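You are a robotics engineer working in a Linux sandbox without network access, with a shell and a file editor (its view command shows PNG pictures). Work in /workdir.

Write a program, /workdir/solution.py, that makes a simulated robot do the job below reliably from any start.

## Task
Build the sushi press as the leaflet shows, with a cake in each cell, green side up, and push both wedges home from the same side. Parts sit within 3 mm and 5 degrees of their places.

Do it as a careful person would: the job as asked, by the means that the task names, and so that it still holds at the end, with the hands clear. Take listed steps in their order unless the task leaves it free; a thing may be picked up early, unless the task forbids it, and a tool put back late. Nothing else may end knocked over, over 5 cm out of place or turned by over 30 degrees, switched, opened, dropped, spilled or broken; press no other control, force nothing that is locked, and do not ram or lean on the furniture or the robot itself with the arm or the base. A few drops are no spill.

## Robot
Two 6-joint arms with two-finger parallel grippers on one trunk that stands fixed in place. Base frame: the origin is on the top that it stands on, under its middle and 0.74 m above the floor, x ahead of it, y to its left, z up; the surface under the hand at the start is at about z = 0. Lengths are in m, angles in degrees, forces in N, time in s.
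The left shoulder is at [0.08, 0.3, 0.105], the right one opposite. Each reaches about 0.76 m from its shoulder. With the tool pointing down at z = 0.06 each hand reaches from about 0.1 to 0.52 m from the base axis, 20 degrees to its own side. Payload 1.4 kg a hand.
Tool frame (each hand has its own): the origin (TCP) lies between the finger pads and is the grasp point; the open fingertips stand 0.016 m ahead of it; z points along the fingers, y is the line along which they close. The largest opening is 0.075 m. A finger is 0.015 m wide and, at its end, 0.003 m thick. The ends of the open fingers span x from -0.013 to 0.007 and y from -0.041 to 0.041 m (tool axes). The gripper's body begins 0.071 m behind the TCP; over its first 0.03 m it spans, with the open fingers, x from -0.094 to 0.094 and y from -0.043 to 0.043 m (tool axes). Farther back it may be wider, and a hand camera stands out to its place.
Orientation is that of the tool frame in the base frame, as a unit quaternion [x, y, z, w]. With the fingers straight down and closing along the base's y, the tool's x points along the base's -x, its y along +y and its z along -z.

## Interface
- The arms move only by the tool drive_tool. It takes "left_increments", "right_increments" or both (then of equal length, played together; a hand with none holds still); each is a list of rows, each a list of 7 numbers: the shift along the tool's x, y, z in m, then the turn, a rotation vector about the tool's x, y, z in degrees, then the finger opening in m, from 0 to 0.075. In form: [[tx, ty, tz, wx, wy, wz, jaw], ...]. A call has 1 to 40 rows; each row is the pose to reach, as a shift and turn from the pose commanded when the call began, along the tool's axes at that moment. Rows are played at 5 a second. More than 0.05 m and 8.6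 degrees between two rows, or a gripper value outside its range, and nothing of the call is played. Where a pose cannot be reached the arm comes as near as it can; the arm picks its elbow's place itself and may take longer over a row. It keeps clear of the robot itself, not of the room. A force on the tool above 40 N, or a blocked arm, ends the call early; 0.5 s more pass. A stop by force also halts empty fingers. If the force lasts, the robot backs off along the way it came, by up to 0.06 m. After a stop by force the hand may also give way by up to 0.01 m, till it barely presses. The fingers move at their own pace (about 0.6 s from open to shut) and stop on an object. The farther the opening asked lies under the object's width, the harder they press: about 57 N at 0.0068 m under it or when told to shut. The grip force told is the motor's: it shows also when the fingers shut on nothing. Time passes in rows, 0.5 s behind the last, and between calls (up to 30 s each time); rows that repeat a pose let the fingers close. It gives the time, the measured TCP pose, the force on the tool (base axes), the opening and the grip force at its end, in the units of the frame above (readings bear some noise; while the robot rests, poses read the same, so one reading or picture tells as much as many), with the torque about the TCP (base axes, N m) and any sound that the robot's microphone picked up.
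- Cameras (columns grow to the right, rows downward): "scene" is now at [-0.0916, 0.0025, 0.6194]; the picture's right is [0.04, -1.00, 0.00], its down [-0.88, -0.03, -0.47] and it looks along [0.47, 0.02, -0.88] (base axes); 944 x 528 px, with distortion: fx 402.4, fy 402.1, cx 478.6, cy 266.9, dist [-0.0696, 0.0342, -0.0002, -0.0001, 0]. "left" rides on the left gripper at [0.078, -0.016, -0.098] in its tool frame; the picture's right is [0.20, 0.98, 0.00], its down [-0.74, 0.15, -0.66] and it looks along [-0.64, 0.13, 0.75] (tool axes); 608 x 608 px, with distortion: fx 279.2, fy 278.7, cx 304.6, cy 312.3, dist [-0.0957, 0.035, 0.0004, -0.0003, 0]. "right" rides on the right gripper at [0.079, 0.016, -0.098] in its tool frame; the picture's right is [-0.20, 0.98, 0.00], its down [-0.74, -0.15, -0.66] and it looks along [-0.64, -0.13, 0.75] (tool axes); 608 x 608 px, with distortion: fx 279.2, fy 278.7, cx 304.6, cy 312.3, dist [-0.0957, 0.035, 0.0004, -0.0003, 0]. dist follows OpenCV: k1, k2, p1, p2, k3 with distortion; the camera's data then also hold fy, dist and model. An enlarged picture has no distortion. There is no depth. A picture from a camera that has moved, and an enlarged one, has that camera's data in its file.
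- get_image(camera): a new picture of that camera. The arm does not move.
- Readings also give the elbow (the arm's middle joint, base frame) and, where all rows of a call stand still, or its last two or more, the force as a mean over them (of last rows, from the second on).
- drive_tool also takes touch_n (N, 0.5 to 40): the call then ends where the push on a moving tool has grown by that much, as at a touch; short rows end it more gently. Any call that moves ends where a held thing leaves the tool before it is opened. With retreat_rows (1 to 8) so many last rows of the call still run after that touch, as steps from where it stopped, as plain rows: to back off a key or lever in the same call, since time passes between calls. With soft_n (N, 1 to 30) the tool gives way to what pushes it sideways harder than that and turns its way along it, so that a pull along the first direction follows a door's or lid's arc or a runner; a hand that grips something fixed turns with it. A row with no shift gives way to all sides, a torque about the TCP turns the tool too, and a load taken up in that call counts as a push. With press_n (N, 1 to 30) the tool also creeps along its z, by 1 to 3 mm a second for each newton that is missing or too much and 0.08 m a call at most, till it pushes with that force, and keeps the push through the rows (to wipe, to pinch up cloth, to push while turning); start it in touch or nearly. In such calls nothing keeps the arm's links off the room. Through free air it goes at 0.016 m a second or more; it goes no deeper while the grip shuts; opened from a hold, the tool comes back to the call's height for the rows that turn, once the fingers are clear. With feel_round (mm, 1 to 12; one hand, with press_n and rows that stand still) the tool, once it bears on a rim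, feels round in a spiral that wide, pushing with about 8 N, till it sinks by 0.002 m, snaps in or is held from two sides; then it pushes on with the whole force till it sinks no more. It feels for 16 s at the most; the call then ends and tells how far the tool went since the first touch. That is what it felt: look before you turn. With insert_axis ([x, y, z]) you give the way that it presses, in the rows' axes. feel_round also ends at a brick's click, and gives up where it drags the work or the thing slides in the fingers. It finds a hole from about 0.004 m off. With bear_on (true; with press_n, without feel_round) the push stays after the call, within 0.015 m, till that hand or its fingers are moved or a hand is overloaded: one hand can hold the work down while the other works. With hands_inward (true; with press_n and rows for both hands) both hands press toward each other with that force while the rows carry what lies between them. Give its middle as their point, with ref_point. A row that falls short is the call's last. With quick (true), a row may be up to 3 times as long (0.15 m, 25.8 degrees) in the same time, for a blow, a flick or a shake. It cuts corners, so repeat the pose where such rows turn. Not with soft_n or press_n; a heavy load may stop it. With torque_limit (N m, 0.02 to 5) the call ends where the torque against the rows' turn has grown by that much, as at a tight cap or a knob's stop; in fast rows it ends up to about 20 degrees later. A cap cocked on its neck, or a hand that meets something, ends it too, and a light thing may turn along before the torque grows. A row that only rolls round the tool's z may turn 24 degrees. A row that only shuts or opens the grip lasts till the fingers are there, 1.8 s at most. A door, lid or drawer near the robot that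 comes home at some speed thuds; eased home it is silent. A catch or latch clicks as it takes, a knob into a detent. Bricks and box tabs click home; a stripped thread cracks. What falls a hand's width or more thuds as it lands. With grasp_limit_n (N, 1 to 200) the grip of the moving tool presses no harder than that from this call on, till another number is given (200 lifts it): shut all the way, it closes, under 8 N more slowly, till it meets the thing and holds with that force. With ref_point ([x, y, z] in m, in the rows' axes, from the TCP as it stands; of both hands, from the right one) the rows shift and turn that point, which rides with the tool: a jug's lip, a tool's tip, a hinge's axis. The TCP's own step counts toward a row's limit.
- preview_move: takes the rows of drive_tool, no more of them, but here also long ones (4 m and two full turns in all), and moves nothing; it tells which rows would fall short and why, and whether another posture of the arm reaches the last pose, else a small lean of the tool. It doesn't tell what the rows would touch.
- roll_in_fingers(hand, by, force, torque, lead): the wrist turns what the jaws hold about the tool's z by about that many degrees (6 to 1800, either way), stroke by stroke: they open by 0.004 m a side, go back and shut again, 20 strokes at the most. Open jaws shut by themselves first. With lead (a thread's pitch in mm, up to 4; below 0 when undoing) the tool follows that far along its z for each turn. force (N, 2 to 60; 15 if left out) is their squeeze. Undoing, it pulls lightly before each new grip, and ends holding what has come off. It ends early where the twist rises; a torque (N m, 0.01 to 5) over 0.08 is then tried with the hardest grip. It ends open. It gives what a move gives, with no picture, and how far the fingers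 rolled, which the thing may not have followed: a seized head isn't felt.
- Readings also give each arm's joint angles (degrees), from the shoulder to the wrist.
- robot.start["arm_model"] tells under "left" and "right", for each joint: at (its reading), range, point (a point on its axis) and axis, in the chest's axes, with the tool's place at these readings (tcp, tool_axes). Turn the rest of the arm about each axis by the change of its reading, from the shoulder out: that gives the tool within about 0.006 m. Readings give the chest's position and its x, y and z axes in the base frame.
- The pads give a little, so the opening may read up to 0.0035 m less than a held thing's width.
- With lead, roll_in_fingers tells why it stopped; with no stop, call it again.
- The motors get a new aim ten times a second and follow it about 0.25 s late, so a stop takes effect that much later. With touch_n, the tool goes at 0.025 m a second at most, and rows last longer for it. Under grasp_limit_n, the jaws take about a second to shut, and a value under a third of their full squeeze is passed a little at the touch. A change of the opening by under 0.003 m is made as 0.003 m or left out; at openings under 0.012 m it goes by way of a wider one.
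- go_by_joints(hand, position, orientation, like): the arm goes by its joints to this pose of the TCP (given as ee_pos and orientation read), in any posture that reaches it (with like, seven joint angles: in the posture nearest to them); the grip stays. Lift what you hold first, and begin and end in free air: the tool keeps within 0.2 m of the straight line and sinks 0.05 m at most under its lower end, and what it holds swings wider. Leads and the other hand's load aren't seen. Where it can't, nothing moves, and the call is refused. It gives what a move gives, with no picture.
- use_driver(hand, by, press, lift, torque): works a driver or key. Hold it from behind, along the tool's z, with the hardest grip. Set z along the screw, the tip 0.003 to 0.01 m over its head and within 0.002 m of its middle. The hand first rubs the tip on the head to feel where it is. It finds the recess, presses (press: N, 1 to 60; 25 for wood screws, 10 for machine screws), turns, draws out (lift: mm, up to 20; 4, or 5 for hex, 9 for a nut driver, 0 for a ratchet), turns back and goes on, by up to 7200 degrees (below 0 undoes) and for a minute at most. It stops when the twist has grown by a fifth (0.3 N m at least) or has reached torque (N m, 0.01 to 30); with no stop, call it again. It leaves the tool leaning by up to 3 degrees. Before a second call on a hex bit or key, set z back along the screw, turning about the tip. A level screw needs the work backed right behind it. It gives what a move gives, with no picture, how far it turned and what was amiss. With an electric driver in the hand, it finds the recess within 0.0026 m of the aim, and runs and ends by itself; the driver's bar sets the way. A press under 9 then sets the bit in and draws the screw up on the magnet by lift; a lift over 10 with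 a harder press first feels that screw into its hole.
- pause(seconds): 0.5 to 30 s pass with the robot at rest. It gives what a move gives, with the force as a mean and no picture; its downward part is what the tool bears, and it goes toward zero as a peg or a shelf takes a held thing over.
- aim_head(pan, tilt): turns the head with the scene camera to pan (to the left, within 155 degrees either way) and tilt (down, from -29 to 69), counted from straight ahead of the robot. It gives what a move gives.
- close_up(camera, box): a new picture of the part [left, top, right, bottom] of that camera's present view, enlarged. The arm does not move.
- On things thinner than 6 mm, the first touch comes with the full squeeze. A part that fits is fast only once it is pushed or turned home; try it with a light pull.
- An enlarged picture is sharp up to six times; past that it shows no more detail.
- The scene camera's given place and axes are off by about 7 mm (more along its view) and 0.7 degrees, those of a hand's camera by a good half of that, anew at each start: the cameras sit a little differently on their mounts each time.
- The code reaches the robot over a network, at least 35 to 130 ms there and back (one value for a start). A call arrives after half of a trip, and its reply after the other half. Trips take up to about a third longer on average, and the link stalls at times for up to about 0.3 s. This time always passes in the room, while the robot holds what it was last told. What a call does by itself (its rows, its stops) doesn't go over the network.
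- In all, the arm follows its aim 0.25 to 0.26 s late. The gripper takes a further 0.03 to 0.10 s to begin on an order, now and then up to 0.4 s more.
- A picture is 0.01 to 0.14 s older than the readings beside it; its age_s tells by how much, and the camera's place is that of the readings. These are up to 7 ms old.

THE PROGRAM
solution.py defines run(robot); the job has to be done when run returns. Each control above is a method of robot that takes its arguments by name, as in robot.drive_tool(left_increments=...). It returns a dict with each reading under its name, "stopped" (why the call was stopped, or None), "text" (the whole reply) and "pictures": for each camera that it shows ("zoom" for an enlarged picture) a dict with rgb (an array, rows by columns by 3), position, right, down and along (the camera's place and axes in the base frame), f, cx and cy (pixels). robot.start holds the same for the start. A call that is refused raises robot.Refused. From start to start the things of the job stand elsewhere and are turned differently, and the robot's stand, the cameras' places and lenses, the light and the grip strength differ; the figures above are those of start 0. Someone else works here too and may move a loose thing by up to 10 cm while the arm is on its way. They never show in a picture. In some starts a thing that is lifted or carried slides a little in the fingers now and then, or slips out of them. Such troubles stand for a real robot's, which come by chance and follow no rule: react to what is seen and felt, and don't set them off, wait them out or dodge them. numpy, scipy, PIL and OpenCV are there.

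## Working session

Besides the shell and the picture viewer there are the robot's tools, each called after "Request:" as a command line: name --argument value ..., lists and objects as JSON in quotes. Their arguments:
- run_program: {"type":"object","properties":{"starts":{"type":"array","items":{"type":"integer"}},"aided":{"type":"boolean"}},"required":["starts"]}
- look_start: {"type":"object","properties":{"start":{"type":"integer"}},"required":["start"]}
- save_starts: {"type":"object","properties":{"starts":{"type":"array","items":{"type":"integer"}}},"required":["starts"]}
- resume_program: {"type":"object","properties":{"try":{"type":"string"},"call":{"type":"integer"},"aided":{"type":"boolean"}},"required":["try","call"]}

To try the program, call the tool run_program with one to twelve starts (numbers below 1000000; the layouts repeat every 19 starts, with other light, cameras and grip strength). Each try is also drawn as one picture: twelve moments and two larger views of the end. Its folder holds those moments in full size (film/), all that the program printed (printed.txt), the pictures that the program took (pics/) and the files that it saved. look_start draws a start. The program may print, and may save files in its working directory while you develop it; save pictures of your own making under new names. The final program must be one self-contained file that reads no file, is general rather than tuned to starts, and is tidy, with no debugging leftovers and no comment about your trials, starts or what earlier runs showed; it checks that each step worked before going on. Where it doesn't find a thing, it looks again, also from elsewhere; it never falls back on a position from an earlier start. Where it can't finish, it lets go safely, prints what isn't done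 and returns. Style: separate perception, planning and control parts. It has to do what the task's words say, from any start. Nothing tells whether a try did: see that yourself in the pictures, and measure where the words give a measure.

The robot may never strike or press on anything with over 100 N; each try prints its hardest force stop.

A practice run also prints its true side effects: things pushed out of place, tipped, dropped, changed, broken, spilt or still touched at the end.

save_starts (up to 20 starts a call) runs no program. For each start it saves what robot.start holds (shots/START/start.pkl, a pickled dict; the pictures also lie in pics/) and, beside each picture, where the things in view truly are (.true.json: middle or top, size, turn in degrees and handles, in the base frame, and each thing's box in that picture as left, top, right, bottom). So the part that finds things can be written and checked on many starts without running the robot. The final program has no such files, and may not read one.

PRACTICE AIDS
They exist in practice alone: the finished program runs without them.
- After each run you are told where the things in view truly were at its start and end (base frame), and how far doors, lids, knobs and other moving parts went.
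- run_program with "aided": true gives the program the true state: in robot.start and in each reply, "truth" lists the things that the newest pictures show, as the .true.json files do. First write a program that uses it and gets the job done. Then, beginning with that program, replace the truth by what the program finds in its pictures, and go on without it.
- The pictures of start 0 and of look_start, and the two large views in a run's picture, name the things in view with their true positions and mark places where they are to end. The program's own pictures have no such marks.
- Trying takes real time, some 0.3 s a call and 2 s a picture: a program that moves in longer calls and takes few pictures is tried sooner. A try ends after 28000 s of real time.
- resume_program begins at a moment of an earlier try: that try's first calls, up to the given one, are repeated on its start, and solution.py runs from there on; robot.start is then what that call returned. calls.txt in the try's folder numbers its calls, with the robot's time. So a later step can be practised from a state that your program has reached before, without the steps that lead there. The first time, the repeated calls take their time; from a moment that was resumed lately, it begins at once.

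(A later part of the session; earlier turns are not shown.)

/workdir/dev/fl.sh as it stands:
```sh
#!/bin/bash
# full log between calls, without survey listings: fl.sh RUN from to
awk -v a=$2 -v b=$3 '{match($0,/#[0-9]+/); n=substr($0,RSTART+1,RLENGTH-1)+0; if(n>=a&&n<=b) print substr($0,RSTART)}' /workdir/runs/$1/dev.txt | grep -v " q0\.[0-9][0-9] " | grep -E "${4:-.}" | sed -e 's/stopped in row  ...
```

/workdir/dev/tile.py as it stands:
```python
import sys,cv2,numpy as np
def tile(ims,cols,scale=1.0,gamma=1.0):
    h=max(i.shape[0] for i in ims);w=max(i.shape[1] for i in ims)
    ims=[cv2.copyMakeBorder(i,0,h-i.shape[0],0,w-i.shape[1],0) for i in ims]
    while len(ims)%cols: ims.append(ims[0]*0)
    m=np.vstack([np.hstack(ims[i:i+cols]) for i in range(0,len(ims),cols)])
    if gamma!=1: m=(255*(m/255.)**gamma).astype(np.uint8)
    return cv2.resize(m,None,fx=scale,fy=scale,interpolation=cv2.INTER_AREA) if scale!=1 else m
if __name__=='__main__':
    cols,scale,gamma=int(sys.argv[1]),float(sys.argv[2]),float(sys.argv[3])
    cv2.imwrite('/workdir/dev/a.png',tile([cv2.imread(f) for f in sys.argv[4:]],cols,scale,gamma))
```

View /workdir/runs/034_start2/film.png

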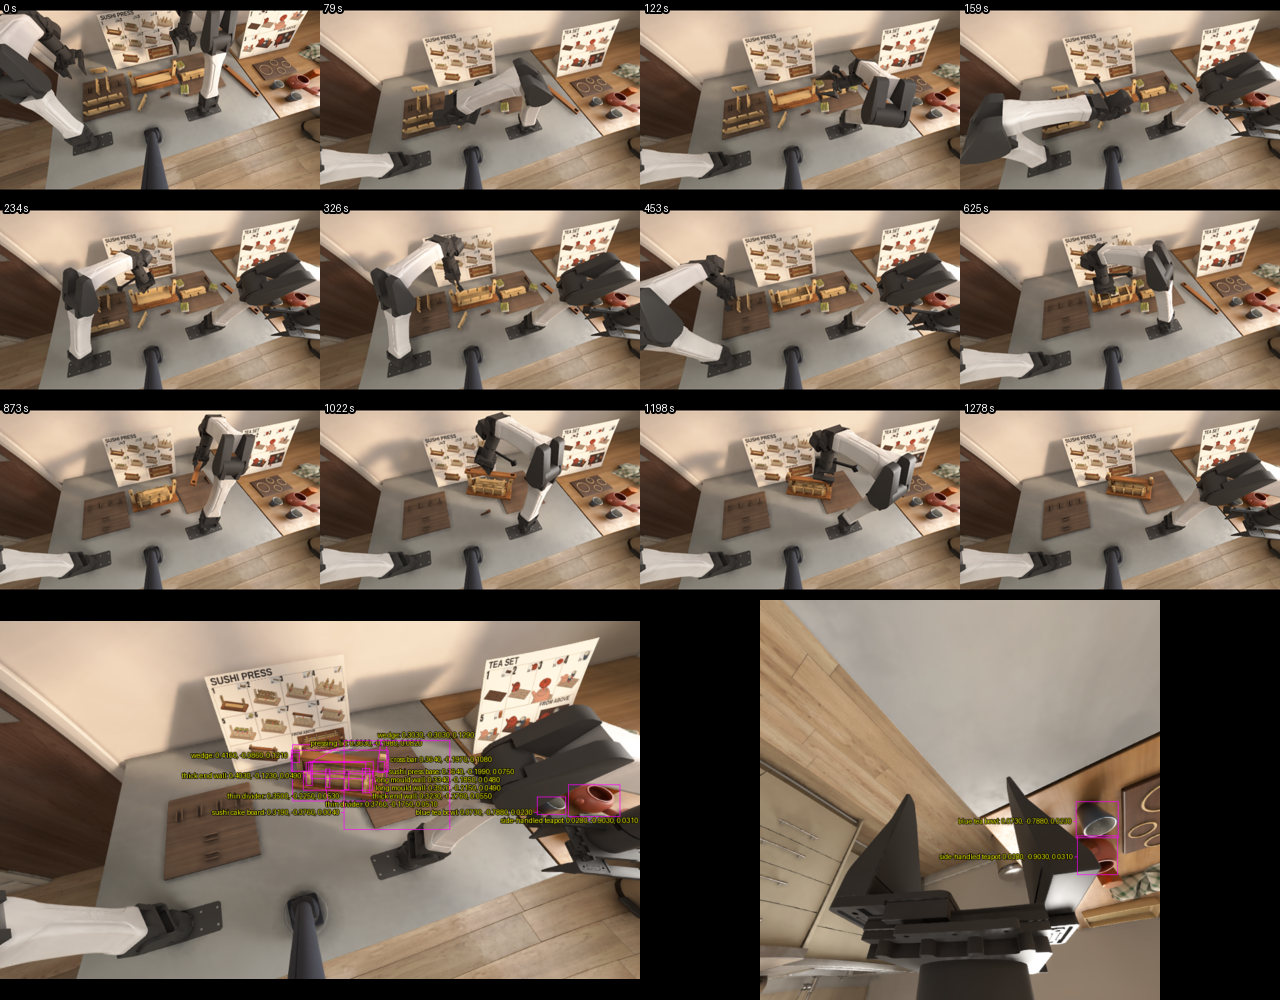

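```bash
cd /workdir && W=150 dev/fl.sh 034_start2 410 456 | grep -v "press right" | head -75
```

```text
#410 drive right 2 [1.1 -0.1 4.1] T5.0 F [0.4 -2.2 -0.7] w 48.5 
#410 feel_to left 1.8 [-0.6 0.7 1.5] 0.3 deg
#412 shut 40.0 w 29.3 N 36.6
#414 held True 0.82/244 moved [2.1 -0.1 -1. 1.2 -0.1 -0.4] w 29.3 err [-0.4 4.2 1.2] yaw 18/-163 tilt 2/0
#415 check False 0.60/2395 [0. 0. 0. 0. 0. 0.]
#415 PUT right w30 tilt 15 cam-low jaw 40 g0.0 c0.7 drop 0.0 at [317.8 -81.9 118.1]
#421 held True 0.70/746 moved [2.8 -0. -1.6 -1.5 -1. 0.1] w 29.3 err [-7.8 6.7 0.6] yaw -89/90 tilt 2/2
#422 drive right 2 [-3.6 2.6 1.4] T8.0 F [0.5 0.8 0.5] w 29.3 
#422 feel_to left 0.7 [-0.5 0.4 0.3] 0.4 deg
#424 held True 0.72/752 moved [0.5 -0.6 2.1 -1. -0.1 0.1] w 29.3 err [-5.7 6.4 -2.2] yaw -89/90 tilt 1/1
#425 drive right 2 [-0.7 1.5 -1.7] T8.0 F [1.7 1.2 -0.4] w 29.3 
#425 feel_to left 1.7 [-1.7 0. 0.2] 0.2 deg
#427 held True 0.63/751 moved [-0.4 0.1 0.9 -0.3 0.1 0.2] w 29.3 err [-4.7 6.3 -2.9] yaw -89/90 tilt 1/1
#428 drive right 2 [0.6 0.1 -1.1] T8.0 F [-1.3 -1.2 -2.2] w 29.3 
#428 feel_to left 1.0 [-0.4 -0.3 -0.9] 0.5 deg
#430 held True 0.60/767 moved [-0.3 -0.4 1.7 0.1 0.6 0.3] w 29.3 err [-3.9 7.6 -4.5] yaw -90/90 tilt 1/1
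#431 drive right 2 [0.6 -0.4 -2. ] T8.0 F [0.4 0.4 -0.4] w 29.3 
#431 feel_to left 1.6 [-0.7 -0.2 -1.4] 0.4 deg
#432 drive right 8 [13.6 1.9 53.4] T8.0 F [-1.6 -1.2 -1.2] w 29.3 STOP4
#433 drive right 7 [8.9 -0.3 40.3] T12.8 F [-0.8 -2.4 -0.5] w 29.3 STOP2
#433 feel_to left 40.6 [-2.5 -0.8 40.5] 0.3 deg
#433 !! The bar stuck short of its place.
#435 check False 0.60/2358 [0. 0. 0. 0. 0. 0.]
#437 held True 0.65/736 moved [-0.2 0. -1. 1. -0.5 -0.6] w 29.3 err [-3.7 7.3 -3.6] yaw -89/90 tilt 1/2
#438 drive right 2 [1.2 0.2 0.5] T8.0 F [0.6 0.5 0.5] w 29.3 
#438 feel_to left 2.4 [2.2 0.7 -0.6] 0.4 deg
#440 held True 0.64/752 moved [0.2 -0.3 0.9 0.5 0.5 0.2] w 29.3 err [-3.2 7.5 -4.5] yaw -90/90 tilt 1/1
#441 drive right 2 [0.3 0.7 -1.5] T8.0 F [-0.8 0.7 -1.2] w 29.3 
#441 feel_to left 2.8 [2.3 -0.8 -1.4] 0.5 deg
#443 held True 0.67/748 moved [0.3 0. -0.5 0.2 0.1 -0.1] w 29.3 err [-3.8 6.6 -3.9] yaw -90/90 tilt 0/0
#444 drive right 2 [-0.4 0.5 0. ] T8.0 F [0.3 0.3 -1.4] w 29.3 
#444 feel_to left 2.0 [1.7 -0.3 -1.1] 0.4 deg
#446 held True 0.70/746 moved [0.8 0.5 -1.5 -0.4 -0.7 -0.2] w 29.3 err [-4.7 6.4 -2.6] yaw -90/90 tilt 1/0
#447 drive right 2 [-1.5 0.6 1.5] T8.0 F [-0.6 0.3 -2.6] w 29.3 
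#447 feel_to left 1.4 [1.4 -0.3 0.1] 0.5 deg
#448 drive right 8 [12.4 0.8 50.9] T8.0 F [-0.6 -1.5 -2.4] w 29.3 STOP5
#449 drive right 5 [8. 1.9 29.8] T12.8 F [-0.1 -0.8 -2.9] w 29.3 STOP4
#450 drive right 3 [3. 3.1 13.9] T16.799999999999997 F [-1.5 -2.1 -1. ] w 29.3 STOP3
#450 feel_to left 13.7 [2.3 -0. 13.5] 1.4 deg
#450 !! The bar stuck short of its place.
#451 !! TRUE MOVE sushi press base [-7. -1. 33.]
#453 !! bar: the press is not to be seen.
#454 !! TRUE MOVE sushi press base [1. 0. 11.]
#455 !! TRUE MOVE sushi press base [45. -108. -39.]
```

```bash
cd /workdir && cat src/54_routes.py src/52_grips.py
```

```text
# ======================================================================================
# Planning: the route of a part into its slot
# ======================================================================================
PARKED = {side: np.array([115 * s, 5, 5, 75, 0, 0]) * DEG for side, s in zip(SIDES, (1, -1))}
TIGHTEST, STEEPEST, FIRST_LIFT, RELAY_PRICE = 0.8 * MM, 62 * DEG, 15 * MM, 4.0
TAKING_CLEARANCES = (1.3, 2.5, 4, 6, 9, 13)
HAND_CORNERS = np.vstack([FINGERS[1].corners, FINGERS[-1].corners, PALM.corners, [(0.1, 0, -0.1)]])


def arm_nodes(calibration, q, jaw):
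    links = calibration.links(q)
    return [Node(links[k], shape) for k, shape in LINKS.items()] + hand_nodes(links[-1], jaw, calibration.mount())


def tightness(gap):
    return 3 * max(0.0, 1 - gap / (6 * MM)) ** 2 if gap >= TIGHTEST else math.inf


def hand_bottom(T):
    return (T[..., 2, :3] @ HAND_CORNERS.T).min(-1) + T[..., 2, 3]


def strain(calibration, poses, *shifts):
    """A price for tool poses, and the same shifted, by their lean and how near they bring the joints to their ends."""
    lean = np.arccos(np.clip(-poses[:, 2, 2], -1, 1))
    price, upright = np.full(len(poses), np.inf), lean < STEEPEST
    margin = np.min([joint_margin(calibration.rough_joints(pose(offset) @ poses[upright]))
                     for offset in (np.zeros(3),) + shifts], axis=0)
    price[upright] = np.where(margin > 2.5 * DEG, np.maximum(10 * DEG - margin, 0) / (4 * DEG), np.inf)
    return price + (lean / (50 * DEG)) ** 2


def finite_order(prices):
    order = np.argsort(prices, kind='stable')
    return order[np.isfinite(prices[order])]


class Visit:
    """A stop of a hand at a part: the part's pose, the jaws' opening, and the shift that takes the open hand clear."""

    def __init__(self, side, grip, part, jaw, away, cost):
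        self.side, self.grip, self.part, self.jaw, self.away, self.cost = side, grip, part, jaw, away, cost
        self.T, self.drop = part @ grip.T, None


class Router:
    """Chooses the arm and the grip that bring one part into a slot, if need be by way of a rest on the table."""

    def __init__(self, world, calibrations, body, slot):
        self.world, self.calibrations, self.body, self.slot = world, calibrations, body, slot
        self.grips, self.grip_poses = grips_of(body.kind)
        self.grip_costs = np.array([grip.cost for grip in self.grips])
        for T in body.failed_grips:
            self.grip_costs += 3 * np.exp(-np.linalg.norm((self.grip_poses - T) @ PAD[:, 3], axis=1) / (12 * MM))
        self.spaces = {side: Space(world.obstacles(without=body) + arm_nodes(calibrations[other], PARKED[other], WIDEST))
                       for side, other in (SIDES, SIDES[::-1])}
        self.way = world.base.T[:3, :3] @ slot.way
        self.seat_strains = {side: np.min([strain(calibrations[side], T @ self.grip_poses, (slot.clear - slot.drops[0]) * self.way)
                                           for T in slot.poses(world.base, slot.drops[0])], axis=0) for side in SIDES}
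        self.seats, self.onwards = {}, {}

    def visit(self, side, grip, part, clearances, care=0.4):
        """The best way for the open hand to and from a part; None if there is none. Care weighs the gap to the part."""
        calibration, T, options = self.calibrations[side], part @ grip.T, []
        q = calibration.rough_joints(T)
        for clearance in clearances:
            jaw = min(grip.width + 2 * clearance * MM, WIDEST)
            own = grip.own_gap(jaw, calibration.mount())
            if own < TIGHTEST:
                continue
            mover = Mover(calibration, self.spaces[side], jaw)
            gap = mover.gap(q)
            if gap < TIGHTEST:
                break
            options.append((care * tightness(own) + tightness(gap) - 0.01 * clearance, care * tightness(own), gap, mover))
            if own > 8 * MM:
                break
        if not options:
            return None
        _, price, gap, mover = min(options, key=lambda option: option[0])
        height = max(apply(part, self.body.shape.corners)[:, 2].max() - hand_bottom(T) + 12 * MM, 25 * MM)
        best = None
        for away in (height * Z, min(height / -T[2, 2], 70 * MM) * -T[:3, 2]):
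            least = min([gap] + [mover.gap(calibration.rough_joints(moved(T, share * away))) for share in (1, 0.6, 0.3)])
            if price + tightness(least) < (best.cost - 0.2 if best else math.inf):
                best = Visit(side, grip, part, mover.jaw, away, price + tightness(least))
            if least > gap - 0.5 * MM:
                break
        return best

    def take(self, side, grip, part):
        return self.visit(side, grip, part, TAKING_CLEARANCES, 1.0)

    def seat(self, side, grip):
        """The best way to let the part go in its slot, priced with the arm's strain; None if there is none."""
        if (side, grip) not in self.seats:
            calibration, slot, best = self.calibrations[side], self.slot, None
            shut = Mover(calibration, self.spaces[side], grip.width)
            for drop in slot.drops:
                for part in slot.poses(self.world.base, drop):
                    T, out = part @ grip.T, (slot.clear - drop) * self.way
                    price = strain(calibration, T[None], out)[0] + (drop - slot.drops[0]) / (5 * MM)
                    visit = price < (best.cost if best else math.inf) and self.visit(side, grip, part, (1.8, 3, 5))
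                    if visit:
                        coming = min(shut.gap(calibration.rough_joints(moved(T, share * out))) for share in (1, 0.5))
                        visit.cost, visit.drop = visit.cost + price + tightness(coming + 1 * MM), drop
                        best = visit if visit.cost < (best.cost if best else math.inf) else best
            self.seats[side, grip] = best
        return self.seats[side, grip]

    def take_strains(self, side, part):
        poses = part @ self.grip_poses
        above = hand_bottom(poses) > apply(part, self.body.shape.corners)[:, 2].min()
        return np.where(above, strain(self.calibrations[side], poses, FIRST_LIFT * Z) + self.grip_costs, np.inf)

    def direct(self, part, patience=60):
        """The price and the first visit of the best route with no rest between."""
        rough = np.array([self.take_strains(side, part) for side in SIDES])
        total = rough + [self.seat_strains[side] for side in SIDES]
        best, chosen = math.inf, None
        for k, i in zip(*np.unravel_index(finite_order(total.ravel()), total.shape)):
            if total[k, i] > best - 0.5 or patience < 0:
                break
            patience -= 1 if chosen else 0.1
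            take = self.take(SIDES[k], self.grips[i], part)
            seat = take and total[k, i] + take.cost < best and self.seat(SIDES[k], self.grips[i])
            if seat and rough[k, i] + take.cost + seat.cost < best:
                best, chosen = rough[k, i] + take.cost + seat.cost, take
        return best, chosen

    def _room(self, points):
        """How far points are from everything on the table."""
        cell, corner = 5 * MM, self.world.zone()[:, 0]
        free = np.zeros(np.ceil(np.ptp(self.world.zone(), axis=1) / cell).astype(int), np.uint8)
        free[1:-1, 1:-1] = 1
        feet = [Node(pose(foot), LINKS[0]) for foot in ARM_FOOT.values()]
        for node in self.world.obstacles(without=self.body)[1:] + feet:
            for solid in node.shape.solids:
                outline = np.round((apply(node.T, solid.corners)[:, :2] - corner) / cell).astype(np.int32)
                cv2.fillConvexPoly(free, cv2.convexHull(np.ascontiguousarray(outline[:, ::-1])), 0)
        cells = np.clip(np.round((points[..., :2] - corner) / cell).astype(int), 0, np.array(free.shape) - 1)
        return cv2.distanceTransform(free, cv2.DIST_L2, 3)[cells[..., 0], cells[..., 1]] * cell

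    def relays(self):
        """Poses in which the part could rest on the bare table, their prices, and a guess at the price from there on."""
        shape, (low, high) = self.body.shape, self.world.zone()[1]
        spots = [(x, y, 0) for x in np.arange(0.09, 0.5, 0.035) for y in np.arange(low + 0.12, high - 0.1, 0.05)]
        places = np.array([pose(spot) @ turn(Z, yaw) for spot in spots for yaw in np.arange(0, 360, 30) * DEG])
        poses, prices, onwards = [], [], []
        for rest, turns in RESTS[self.body.kind]:
            T = lying(self.body.kind, rest)
            size = np.ptp(apply(T, shape.corners), axis=0)
            outline = apply(T, shape.face_points[:60]) @ np.swapaxes(places[:, :3, :3], 1, 2) + places[:, None, :3, 3]
            room = self._room(outline).min(1)
            here, room = places[room > 18 * MM] @ T, room[room > 18 * MM]
            onward = self._onward_guess(T, here)
            remote = np.linalg.norm(here[:, :2, 3] - (0.19, self.world.home[1] / 2), axis=1)
            stranded = 16 + 10 * turns + 15 * remote
            for flip in symmetries(self.body.kind):
                poses.append(here @ flip)
                prices.append(RELAY_PRICE + 0.25 * size[2] / size[:2].min() + 2 * np.maximum(1 - room / (45 * MM), 0) + 3 * remote)
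                onwards.append(np.minimum(onward, stranded))
        poses, prices = np.concatenate(poses), np.concatenate(prices)
        for T in self.body.rested:
            alike = np.abs((poses[:, :3, :3] * T[:3, :3]).sum(1)).min(1) > math.cos(40 * DEG)
            prices = prices + 8 * (alike & (np.linalg.norm(poses[:, :3, 3] - T[:3, 3], axis=1) < 0.08))
        return poses, prices, np.concatenate(onwards)

    def _onward_guess(self, rest, parts):
        """For parts that all lie as `rest` does: the price of the direct route, were nothing in the way of taking them."""
        held, guess = rest @ self.grip_poses, np.full(len(parts), np.inf)
        usable = (hand_bottom(held) > 1.5 * MM) & (-held[:, 2, 2] > math.cos(STEEPEST))
        for side in SIDES:
            served = set()
            for i in finite_order(np.where(usable, self.grip_costs + self.seat_strains[side], np.inf))[:150]:
                grip = self.grips[i]
                if grip.attitude not in served and self.seat(side, grip):
                    served.add(grip.attitude)
                    price = grip.cost + self.seat(side, grip).cost
                    guess = np.minimum(guess, price + strain(self.calibrations[side], parts @ grip.T, 30 * MM * Z))
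        return guess

    def relay_guesses(self, side, grip):
        poses, prices, onwards = self.relays
        usable = np.nonzero(poses[:, 2, :3] @ grip.T[:3, 2] < -math.cos(STEEPEST))[0]
        tools, guesses = poses[usable] @ grip.T, np.full(len(poses), np.inf)
        guesses[usable] = np.where(hand_bottom(tools) > TIGHTEST, strain(self.calibrations[side], tools, 30 * MM * Z), np.inf)
        return guesses + prices + onwards

    def relay(self, side, grip, patience=8):
        """The price from here on and the visit that sets the held part down best."""
        poses, _, onwards = self.relays
        guesses, best, chosen = self.relay_guesses(side, grip), math.inf, None
        for j in finite_order(guesses):
            if guesses[j] > best - 1.5 or patience < 0:
                break
            patience -= 1 if chosen else 0.2
            put = self.visit(side, grip, poses[j], (1.8, 3, 5, 8))
            if put:
                if j not in self.onwards:
                    self.onwards[j] = min(self.direct(poses[j], 10)[0], onwards[j] + 5)
                price = guesses[j] - onwards[j] + put.cost + self.onwards[j]
                if price < best:
                    best, chosen = price, put
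        return best, chosen

    def _relay_floors(self):
        """For each grip, the least that setting the part down and going on from there could cost."""
        poses, prices, onwards = self.relays
        floors = np.full(len(self.grips), np.inf)
        _, examples, attitudes = np.unique(poses[:, 2].round(4), return_index=True, return_inverse=True, axis=0)
        for attitude, example in enumerate(examples):
            tools = poses[example] @ self.grip_poses
            usable = (hand_bottom(tools) > TIGHTEST + 0.5 * MM) & (-tools[:, 2, 2] > math.cos(STEEPEST))
            floors[usable] = np.minimum(floors[usable], (prices + onwards)[attitudes == attitude].min())
        return floors

    def by_relay(self):
        """The price and the first visit of the best route that has a rest between."""
        options, best, chosen, floors = [], math.inf, None, self._relay_floors()
        for side in SIDES:
            rough, served = self.take_strains(side, self.body.T), {}
            for i in finite_order(rough + floors)[:600]:
                grip = self.grips[i]
                known = served.get(grip.attitude, (math.inf,))[0]
                take = rough[i] + floors[i] < known - 0.5 and self.take(side, grip, self.body.T)
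                if take and rough[i] + floors[i] + take.cost < known:
                    served[grip.attitude] = rough[i] + floors[i] + take.cost, rough[i] + take.cost, take
            options += [(price + self.relay_guesses(side, take.grip).min(initial=math.inf), price, take)
                        for _, price, take in served.values()]
        for guess, price, take in sorted(options, key=lambda option: option[0])[:5]:
            if guess < best - 1.5:
                total = price + self.relay(take.side, take.grip)[0]
                best, chosen = (total, take) if total < best else (best, chosen)
        return best, chosen

    def improvise(self):
        """For a part that no listed grip takes well: varies the grips, skewing them too, till one has room."""
        rng, part, ranked = np.random.default_rng(0), self.body.T, []
        upright = [grip for grip in self.grips if (part @ grip.T)[2, 2] < -0.45]
        for scale, count in ((1.7, 1500), (1, 250), (0.7, 200), (0.5, 200), (0.3, 150), (0.2, 150)):
            parents = [(side, grip) for _, side, grip in ranked[:12]] or list(itertools.product(SIDES, upright))
            for i in rng.integers(len(parents), size=count):
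                side, grip = parents[i][0], parents[i][1].varied(rng, scale)
                ranked.append((self._shortfall(side, grip), side, grip))
            ranked.sort(key=lambda entry: entry[0])
        takes = [(price, self.take(side, grip, part)) for price, side, grip in ranked[:30] if price < math.inf]
        return min(((price + take.cost, take) for price, take in takes if take), key=lambda t: t[0], default=(0, None))[1]

    def _shortfall(self, side, grip):
        """The price of taking the part with a grip, which goes on rising where the hand would collide."""
        calibration, T = self.calibrations[side], self.body.T @ grip.T
        price = grip.cost + strain(calibration, T[None], 2 * FIRST_LIFT * Z)[0]
        for clearance in TAKING_CLEARANCES if price < math.inf else ():
            jaw = min(grip.width + 2 * clearance * MM, WIDEST)
            if grip.own_gap(jaw, calibration.mount()) > 2 * MM:
                gap = Mover(calibration, self.spaces[side], jaw).gap(calibration.rough_joints(T))
                return price + 2 * tightness(max(gap, TIGHTEST)) + max(TIGHTEST - gap, 0) / (0.4 * MM)
        return math.inf

    def guess(self):
        """A quick guess at the price of the route."""
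        return min([3 * RELAY_PRICE] + [(self.take_strains(side, self.body.T) + self.seat_strains[side]).min() for side in SIDES])

    def next_visit(self, side, grip):
        """Where the held part goes: into the slot or, if that is too hard with this grip, onto the table."""
        seat = self.seat(side, grip)
        if seat and seat.cost < 2.5 * RELAY_PRICE:
            return seat
        price, put = self.relay(side, grip)
        return seat if seat and seat.cost < price else put


def choose_part(world, calibrations, slot):
    """The router of the loose part that is best for the slot, and the visit that takes it; None if none can be taken."""
    bodies = [body for body in world.loose() if body.kind == slot.kind]
    bodies = [body for body in bodies if world.on_press(body)] or bodies
    slots = [slot] + [s for s in world.slots if s.kind == slot.kind and s is not slot and not s.body]
    routers = [[Router(world, calibrations, body, s) for s in slots] for body in bodies]
    guesses = [[router.guess() for router in row] for row in routers]
    order = sorted(itertools.permutations(range(len(bodies))), key=lambda p: sum(guesses[i][k] for k, i in enumerate(p)))
    for router in dict.fromkeys(routers[p[0]][0] for p in order if p):
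        price, visit = router.direct(router.body.T)
        if price > 2.5 * RELAY_PRICE:
            price, visit = min((price, visit), router.by_relay(), key=lambda route: route[0])
        if visit is None or visit.cost > 3.5:
            rival = router.improvise()
            visit = rival if rival and (visit is None or rival.cost < visit.cost - 1) else visit
        if visit:
            return router, visit
    return None



def wedge_squeeze(world, calibrations, slot, further=0.0):
    """The visit in which one finger bears on the back of a post while the other pushes the wedge to its depth, or further.

    The opening then sets the depth, which the arm alone could not do as finely. The hand stands a little
    short, so that the finger behind the post is sure to touch it.
    """
    base, visits = world.base.T, []
    home, away, space = base @ slot.local, 30 * MM * Z, Space(world.obstacles(without=slot.body))
    for lean, price in ((12, 0), (9, 1), (16, 1)):
        along, closing = apply(turn(X, lean * DEG), np.array([-Z, Y]))
        tip = np.array([slot.local[0, 3], POST_HALF[1] * MM, POST_SHOULDER * MM]) + 8 * MM * along
        jaw = (tip[1] - slot.local[1, 3] - SHAPES['wedge'].low[1] - further) / closing[1]
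        pads = tip - (jaw / 2 + 1.3 * MM) * closing - 8 * MM * along
        for side, sign, sway in itertools.product(SIDES, (1, -1), (0, 15, -15, 30, -30)):
            T = base @ frame(pads, along, sign * closing) @ shift(z=4 * MM) @ turn(Y, sway * DEG) @ shift(z=-4 * MM) @ OFF_PAD
            cost = price + abs(sway) / 10 + strain(calibrations[side], T[None], away)[0]
            if cost < math.inf:
                cost += tightness(Mover(calibrations[side], space, WIDEST).gap(calibrations[side].rough_joints(T)))
            visits.append(Visit(side, Grip('wedge', inverse(home) @ T, jaw), home, WIDEST, away, cost))
    return min(visits, key=lambda visit: visit.cost)

# ======================================================================================
# Planning: ways to hold each kind of part
# ======================================================================================
WIDEST = 75 * MM
PAD = pose((1.5 * MM, 0, 8 * MM))
OFF_PAD = inverse(PAD)
PAD_SPACING = 2.0
PAD_POINTS = MM * np.array([(x, 0, z) for z in np.arange(-9, 16, PAD_SPACING)
                            for x in np.arange(6, -18 + 0.875 * max(z, 0), -PAD_SPACING)])


def cross_wall_pinches(thickness):
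    return [(1, thickness, 0, [(x, 0, 30) for x in (0, -8, 8, -16, 16, -46, 46)] + [(x, 0, 7) for x in (0, -14, 14)]),
            (2, 38, 0.5, [(x, 0, 19) for x in (0, -17, 17, -44, 44)]),
            (0, 54.8, 2, [(0, 0, 6)])]


# Pairs of opposite faces: their axis, their distance, a price for using them, and points midway between them (mm).
PINCHES = {'long wall': [(1, 10, 0, [(x, 0, z) for x in (0, -56, 56) for z in (36, 8)]),
                         (2, 44, 1, [(x, 0, 22) for x in (0, -56, 56)]),
                         (0, 48.8, 1, [(x, 0, 38) for x in (0, -56, 56)]),
                         (0, 11.4, 1, [(x, 0, 38) for x in (-97.3, 97.3)])],
           'end wall': cross_wall_pinches(10),
           'divider': cross_wall_pinches(6),
           'cake': [(1, 50, 0, [(x, 0, z) for x in (0, -13, 13) for z in (23, 8)]),
                    (0, 45, 0, [(0, y, z) for y in (0, -15, 15) for z in (23, 8)]),
                    (2, 29.8, 1, [(0, 0, 14.9), (0, -15, 14.9), (0, 15, 14.9), (-18, 0, 14.9), (18, 0, 14.9)])],
           'lid': [(1, 15.8, 0, [(x, 0, 35) for x in (0, -25, 25, -50, 50)]),
                   (1, 29.6, 0.5, [(x, 0, 25) for x in (0, -40, 40, -72, 72)]),
                   (1, 54.4, 1, [(x, 0, 9) for x in (0, -56, 56)]),
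                   (2, 38, 1, [(x, 0, 19) for x in (0, -50, 50)]),
                   (0, 48.8, 1, [(0, y, 8) for y in (-20, 20)])],
           'bar': [(1, 30, 0, [(x, 0, 8) for x in (0, -20, 20, -40, 40, -65, 65, -90, 90)]),
                   (2, 14, 1, [(x, y, 7) for x in (0, -50, 50) for y in (-8, 8)])],
           'wedge': [(0, 13.8, 0, [(0, y, z) for y in (-19, -24) for z in (11, 15)]),
                     (2, 19.9, 0, [(0, -19, 9.95)]),
                     (0, 8, 1, [(0, 4, 7), (0, 18, 6)]),
                     (1, 60, 1, [(0, 0, 5)])]}


class Grip:
    """The tool's pose in a part's frame, and the part's width between the pads."""

    def __init__(self, kind, T, width):
        self.kind, self.T, self.width, self.gaps = kind, T, width, {}

    def own_gap(self, jaw, mount):
        """The gap between the opened hand and the part itself."""
        if jaw not in self.gaps:
            self.gaps[jaw] = PART_SPACES[self.kind].gap(hand_clouds(self.T, jaw, mount))
        return self.gaps[jaw]


class Pinch(Grip):
    """A planned grip on a pair of faces, with a price for how poorly it holds.

    A cake, which bears only a light squeeze, asks for more of the pads and for a grip nearer its middle.
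    The hand may come askew (lean and twist, about its x and z); the part then turns as the pads close, into `square`.
    """

    def __init__(self, kind, faces, square, askew=(0.0, 0.0)):
        axis, width, price = faces[:3]
        super().__init__(kind, square @ PAD @ turn(X, askew[0]) @ turn(Z, askew[1]) @ OFF_PAD if any(askew) else square, width * MM)
        self.faces, self.square, self.askew = faces, square, np.array(askew)
        self.attitude = tuple(np.round(square[:3, 1:3].ravel(), 2))
        shape, points = SHAPES[kind], apply(self.T, PAD_POINTS)
        closing = self.T[:3, 1] / self.T[axis, 1]
        points = points + np.outer(square[axis, 3] - points[:, axis], closing)
        inset = (width / 2 - 1.2) * MM * closing
        held = points[(shape.material_at(points + inset) >= 0) & (shape.material_at(points - inset) >= 0)]
        area, self.cost = len(held) * PAD_SPACING ** 2, math.inf
        if area >= 24 and np.abs(askew).max() < 38 * DEG:
            lever = np.linalg.norm(held.mean(0) - shape.face_points.mean(0))
            good_area, good_lever = (300, 11 * MM) if kind == 'cake' else (110, 45 * MM)
            self.cost = (price + max(good_area / area, 0.5) + (lever / good_lever) ** 2
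                         + (askew[0] / (20 * DEG)) ** 2 + (askew[1] * shape.radius / (15 * MM)) ** 2)

    def varied(self, rng, scale):
        x, z, spin, lean, twist = rng.normal(size=5) * scale * (5 * MM, 2 * MM, 7 * DEG, 10 * DEG, 12 * DEG)
        return Pinch(self.kind, self.faces, self.square @ PAD @ shift(x, 0, z) @ turn(Y, spin) @ OFF_PAD, self.askew + (lean, twist))


@functools.cache
def grips_of(kind):
    """The square grips of a kind of part in which the pads cover enough of it, and their poses as one array."""
    grips = []
    for faces in PINCHES[kind]:
        y, u, v = np.roll(np.eye(3), -faces[0], 0)
        for anchor, angle, depth in itertools.product(faces[3], np.arange(0, 360, 15) * DEG, (-8, -5, -2, 1, 4)):
            z = math.cos(angle) * u + math.sin(angle) * v
            grips += [Pinch(kind, faces, frame((np.array(anchor) + depth * z) * MM, z, closing) @ OFF_PAD) for closing in (y, -y)]
    grips = [grip for grip in grips if grip.cost < math.inf]
    return grips, np.array([grip.T for grip in grips])


PART_SPACES = {kind: Space([Node(np.eye(4), SHAPES[kind])]) for kind in PINCHES}
PART_CLOUDS = {kind: Cloud(skin(SHAPES[kind].solids, 6 * MM)) for kind in PINCHES}
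```

```bash
cd /workdir && ls runs/034_start2/ov | grep "^4[123]" | tr '\n' ' '; python3 dev/tile.py 3 0.75 1 runs/034_start2/ov/414_*held* runs/034_start2/ov/421_* runs/034_start2/ov/430_* runs/034_start2/ov/424_*press*
```

```text
414_130_held.jpg 421_131_held.jpg 421_132_held.jpg 421_133_press.jpg 424_134_held.jpg 424_135_held.jpg 424_136_press.jpg 427_137_held.jpg 427_138_held.jpg 427_139_press.jpg 430_140_held.jpg 430_141_held.jpg 430_142_press.jpg 437_143_held.jpg 437_144_held.jpg 437_145_press.jpg 
```

View /workdir/dev/a.png

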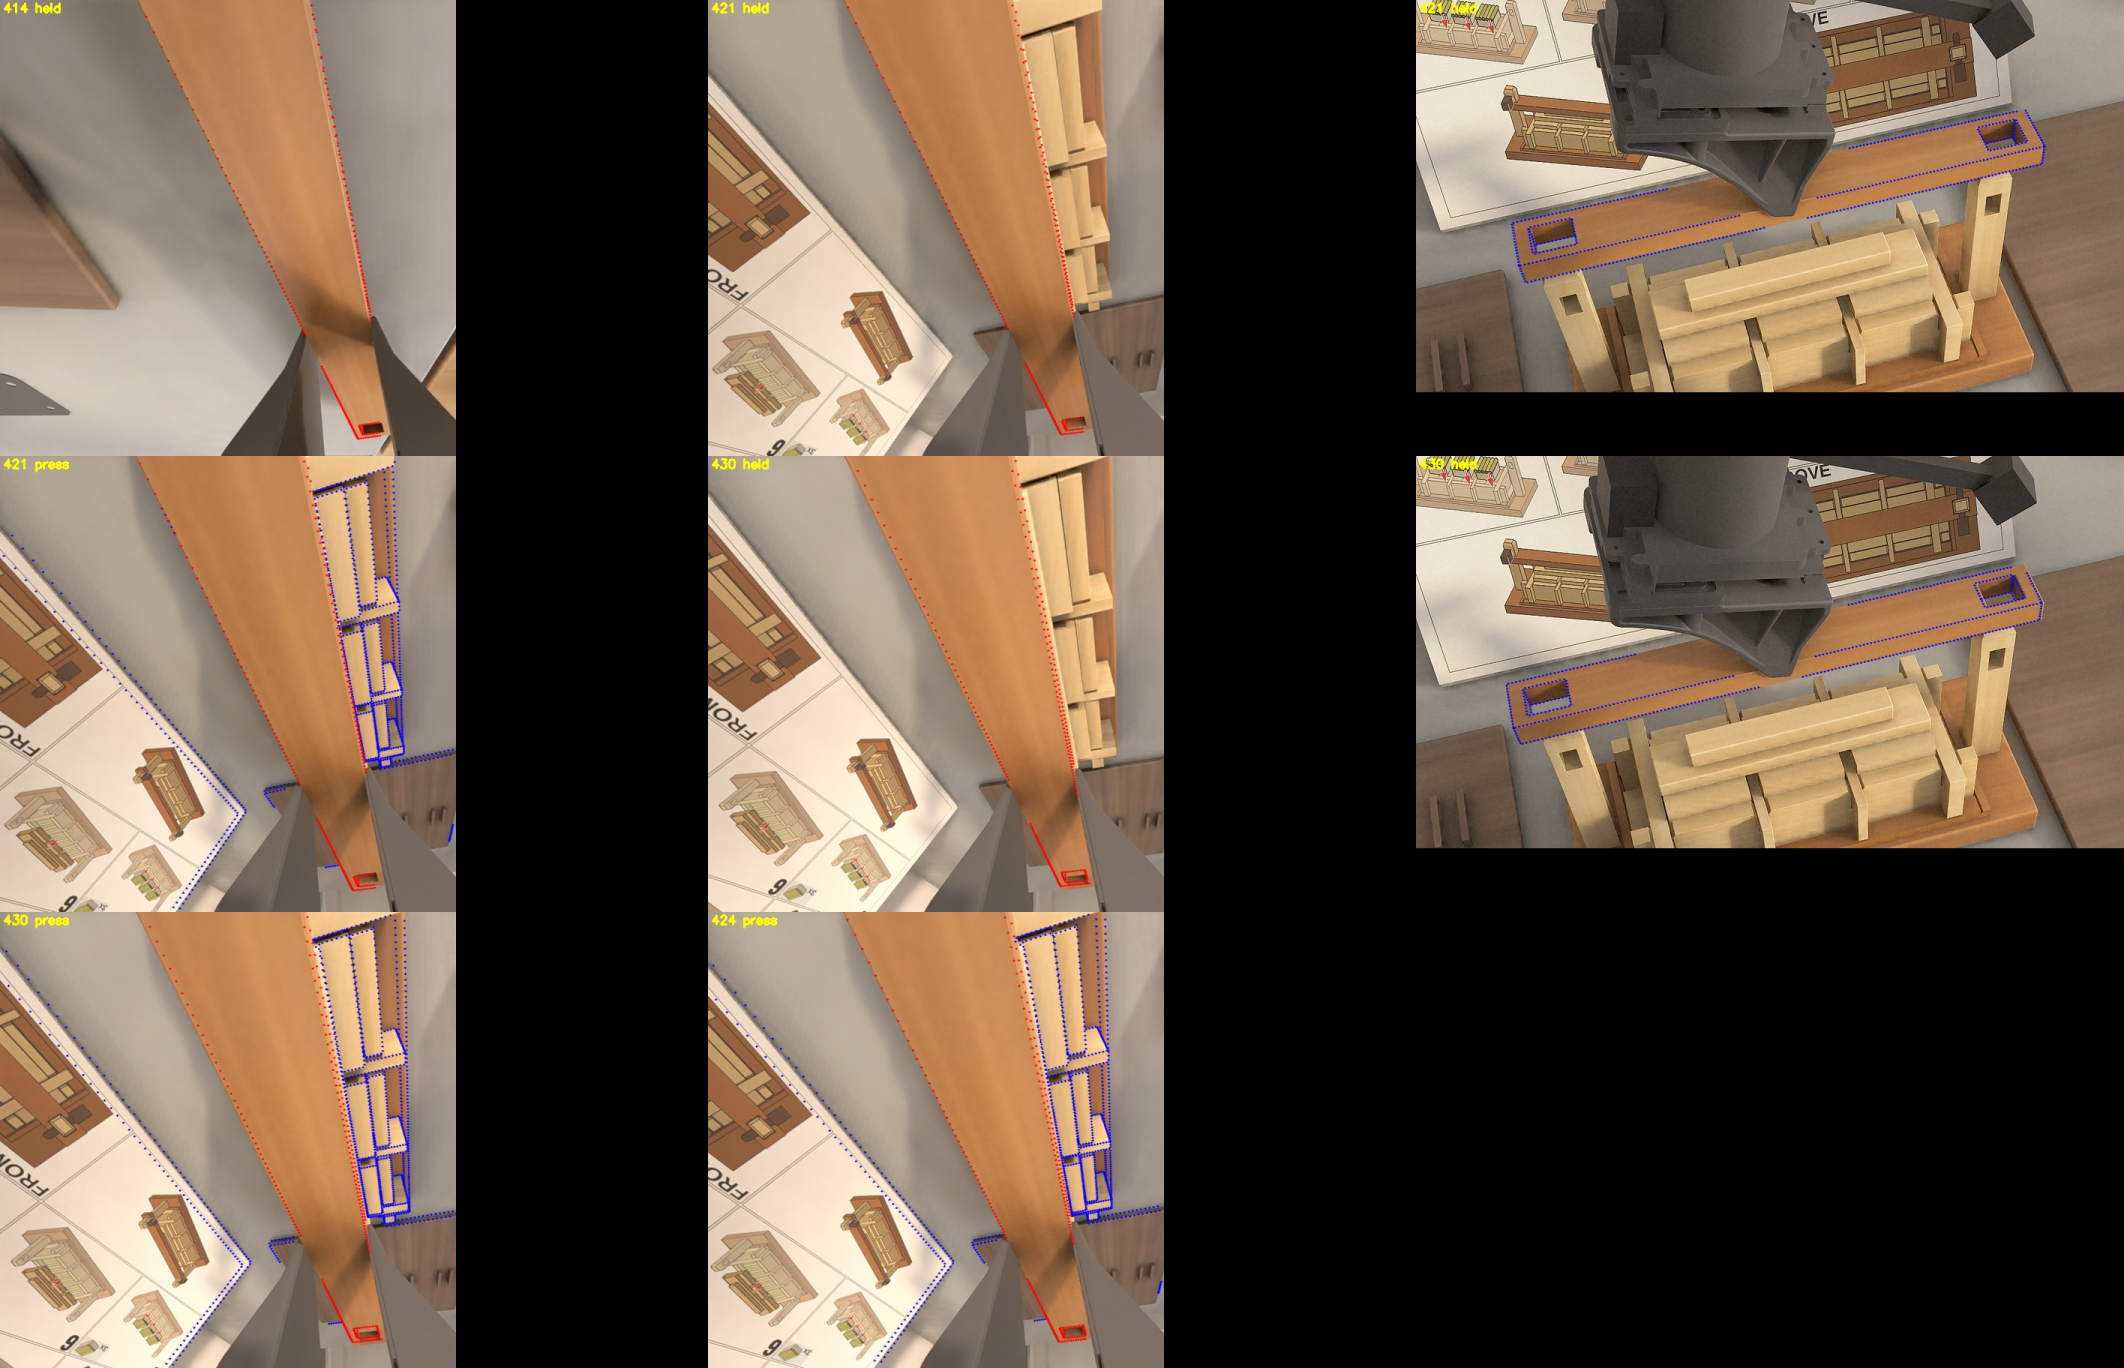

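```bash
cd /workdir && sed -n 215,412p src/30_vision.py
```

```text
    def _frame(self):
        """Each point's pixel, the edge's direction there and its pixels to the mm."""
        view, T = self.view, inverse(self.view.camera.T) @ self.body.T
        origin = view.pixels(apply(T, self.points))
        along = view.pixels(apply(T, self.points + MM * self.body.shape.tangents[self.index])) - origin
        scale = np.linalg.norm(along, axis=1, keepdims=True)
        return origin, along / scale, scale

    def _expect(self, bodies):
        """What should show on the inner and on the outer side of each point."""
        view, shape, rows = self.view, self.body.shape, np.arange(len(self.index))
        origin, along, _ = self._frame()
        front, across = self.facing.argmax(1), along[:, ::-1] * (1, -1)
        inward = view.project(apply(self.body.T, self.points + MM * shape.flanks[self.index, front])) - origin
        self.inward = np.sign((inward * across).sum(1))
        self.inner = shape.flank_materials[self.index][rows, front]
        beside = view.camera.T[:3, 3] + view.rays(origin - 3 * self.inward[:, None] * across)
        self.alike = view.materials_toward(beside, bodies) == self.inner

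    def _colour_weights(self, grid):
        """How well the colours on both sides of each place across the edge suit it."""
        step, material = 3 * self.inward[:, None, None] * self.across[:, None], self.inner[:, None]
        inner = self.view.look_up(self.view.likeness, grid + step, material)
        outer = np.where(self.alike[:, None], self.view.look_up(self.view.likeness, grid - step, material),
                         1 - 0.85 * self.view.look_up(self.view.chances, grid - step, material))
        least = 0.15 + self.view.glare * GLOSS[material]
        return least + (1 - least) * inner * outer

    def measure(self, reach):
        """Looks across each edge point, that many pixels both ways."""
        view = self.view
        self.origin, along, scale = self._frame()
        self.across = along[:, ::-1] * (1, -1)
        steps = np.arange(-reach - 2, reach + 3)
        grid = self.origin[:, None] + steps[:, None] * self.across[:, None]
        aside = (np.clip(0.8 * scale, 1.0, 3.0) * along)[:, None]
        rows = [sample(view.smooth, grid + k * aside) for k in (-1, 0, 1)]
        profile = sum(rows) / 3
        slope = np.linalg.norm(profile[:, 2:] - profile[:, :-2], axis=2) / 2
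        drift = np.linalg.norm(rows[2] - rows[0], axis=2)[:, 1:-1] / (2 * np.linalg.norm(aside, axis=2))
        contrast = np.maximum(slope - drift, 0) / (profile[:, 1:-1].mean(2) + 40)
        before, here, after = slope[:, :-2], slope[:, 1:-1], slope[:, 2:]
        strength = np.where((here >= before) & (here > after), contrast[:, 1:-1], 0)
        self.strength = strength ** 2 / (strength ** 2 + 0.025 ** 2) * self._colour_weights(grid[:, 2:-2])
        self.offsets = steps[2:-2] + np.clip((after - before) / np.maximum(2 * (2 * here - before - after), 1e-6), -0.5, 0.5)
        best = np.argsort(-self.strength, axis=1)[:, :6]
        self.peak_strength = np.take_along_axis(self.strength, best, 1)
        self.peak_offsets = np.take_along_axis(self.offsets, best, 1)

    def linearise(self):
        """How far each point has moved across its edge, and how that changes with the pose of each node concerned."""
        view, body = self.view, self.body
        T = inverse(view.camera.T) @ body.T
        local = apply(T, self.points)
        gone = ((view.pixels(local) - self.origin) * self.across).sum(1)
        g = self.across * view.focal / local[:, 2:]
        g = np.c_[g, -(g * local[:, :2]).sum(1) / local[:, 2]]
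        h = g @ T[:3, :3]
        slopes = {body: np.c_[h, np.cross(self.points, h)], view.camera: -np.c_[g, np.cross(local, g)]}
        if body.carrier is not None:
            slopes[body.carrier] = slopes.get(body.carrier, 0) + slopes[body] @ adjoint(inverse(body.local))
        return gone, slopes

    def pull(self, gone, width):
        """The offset to the likely edge of each point, and how far it is to be trusted."""
        gaps = self.peak_offsets - gone[:, None]
        weights = self.peak_strength * np.exp(-0.5 * (gaps / (width * self.grain)) ** 2)
        total = weights.sum(1)
        return (weights * gaps).sum(1) / np.maximum(total, 1e-9), total / (total + 0.15), weights.max(1)


def spread(shifts, turns, about=None):
    """The covariance of a pose from deviations (mm, degrees) along and round the axes of a frame given in its own."""
    C = np.diag(np.r_[np.broadcast_to(shifts, 3) * MM, np.broadcast_to(turns, 3) * DEG] ** 2)
    return C if about is None else adjoint(about) @ C @ adjoint(about).T


def adjoint(T):
    A = np.kron(np.eye(2), T[:3, :3])
    A[:3, 3:] = skew(T[:3, 3]) @ T[:3, :3]
    return A


class Prior:
    """What is known of a node's pose beforehand."""

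    def __init__(self, node, covariance, mean=None):
        self.node, self.covariance, self.weight = node, covariance, np.linalg.inv(covariance)
        self.mean = node.T if mean is None else mean

    def error(self):
        return to_twist(inverse(self.mean) @ self.node.T)

    def cost(self):
        return float(self.error() @ self.weight @ self.error())


def noise(trace):
    """The deviation of one edge point in pixels, widened because neighbours err alike."""
    depth = np.linalg.norm(trace.view.camera.T[:3, 3] - trace.body.T[:3, 3])
    return (1.2 + 0.4 * MM * trace.view.focal[0] / max(depth, 0.1)) * max(1.0, len(trace.index) / 150) ** 0.5


def adjust(traces, priors, widths):
    """Moves the nodes that have a prior till the edges fit; gives each node's covariance."""
    span = {prior.node: slice(6 * i, 6 * i + 6) for i, prior in enumerate(priors)}
    for width in widths:
        A, b = np.zeros((6 * len(span),) * 2), np.zeros(6 * len(span))
        for trace in traces:
            gone, slopes = trace.linearise()
            gap, trust, _ = trace.pull(gone, width)
            for node in span.keys() & slopes.keys():
                weighted = slopes[node].T * trust / (noise(trace) ** 2 + width ** 2)
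                b[span[node]] += weighted @ gap
                for other in span.keys() & slopes.keys():
                    A[span[node], span[other]] += weighted @ slopes[other]
        for prior in priors:
            A[span[prior.node], span[prior.node]] += prior.weight
            b[span[prior.node]] -= prior.weight @ prior.error()
        step = np.linalg.solve(A, b)
        for node, part in span.items():
            node.T = node.T @ from_twist(step[part])
    C = np.linalg.inv(A)
    return {node: C[part, part] for node, part in span.items()}


def trace_all(pairs, bodies, reach, most=700):
    traces = [Trace(view, body, bodies, most) for view, body in pairs if view.shows(body)]
    traces = [trace for trace in traces if len(trace.index) >= 6]
    for trace in traces:
        trace.measure(round(reach * trace.grain))
    return traces


def agreement(traces, width=1.2):
    """The share of the edge points that lie on an edge of the picture, and their number."""
    hits = [trace.pull(trace.linearise()[0], width)[2] / trace.body.shape.crispness for trace in traces]
    return (float(np.concatenate(hits).mean()), sum(map(len, hits))) if hits else (0.0, 0)


def support(share, number):
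    """How many more edge points agree than would by chance. This tells poses apart that have most edges in common."""
    return (share - 0.3) * number


def refine(pairs, bodies, priors, reach=6):
    """Fits from a good start. Pairs are (view, body); bodies are all that may hide others."""
    traces = trace_all(pairs, bodies, reach)
    covariances = adjust(traces, priors, [reach / 2, reach / 3, 1.5, 1.5, 1.2, 1.2, 1.0, 1.0])
    return traces, covariances


def proposals(pairs, bodies, prior, count):
    """The likeliest distinct poses of one node within its prior."""
    node, root = prior.node, np.linalg.cholesky(prior.covariance)
    traces = trace_all(pairs, bodies, 1, max(60, 360 // len(pairs)))
    if not traces:
        return [node.T]
    J = np.vstack([trace.linearise()[1][node] for trace in traces]) @ root
    reach = int(np.clip(2.8 * np.percentile(np.linalg.norm(J, axis=1), 80), 6, 90))
    for trace in traces:
        trace.measure(reach)
    strength = np.vstack([t.strength for t in traces])
    padded, rows = np.pad(strength, ((0, 0), (1, 1))), np.arange(len(J))
    rng = np.random.default_rng(0)
    draws = rng.normal(size=(2500, 6)) * rng.uniform(0.3, 1.4, (2500, 1))
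    width = max(reach / 12, 1.5)
    while True:
        field = ndimage.grey_dilation(padded, structure=-0.35 * (np.arange(-int(2 * width), int(2 * width) + 1)[None] / width) ** 2)
        field = np.maximum(field, 0).astype(np.float32)
        columns = np.clip(np.rint(draws @ J.T).astype(int) + reach + 1, 0, 2 * reach + 2)
        score = field[rows, columns].mean(1) - 0.003 * (draws ** 2).sum(1)
        kept = []
        for i in np.argsort(-score)[:400]:
            if all(np.abs(J[::7] @ (draws[i] - k)).mean() > max(0.6 * width, 1.5) for k in kept):
                kept.append(draws[i])
            if len(kept) == 16:
                break
        if width <= 1.5:
            return [node.T @ from_twist(root @ k) for k in kept[:count]]
        jitter = np.linalg.cholesky(np.linalg.inv(J.T @ J / len(J) / (0.5 * width) ** 2 + 6 * np.eye(6)))
        draws = np.repeat(kept, 80, 0)
        draws += rng.normal(size=draws.shape) @ jitter.T * rng.uniform(0, 1.3, (len(draws), 1))
        width = max(width / 1.7, 1.5)


def locate(pairs, bodies, prior, count=3):
    """Finds one node within its prior; gives the agreement, the number of edge points and the covariance."""
    node, results = prior.node, []
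    for T in proposals(pairs, bodies, prior, count):
        node.T = T
        refine(pairs, bodies, [prior], 7)
        traces, covariances = refine(pairs, bodies, [prior], 4)
        share, number = agreement(traces)
        results.append((share - 0.002 * prior.cost(), share, number, covariances[node], node.T))
    _, share, number, covariance, node.T = max(results, key=lambda r: r[0])
    return share, number, covariance
```

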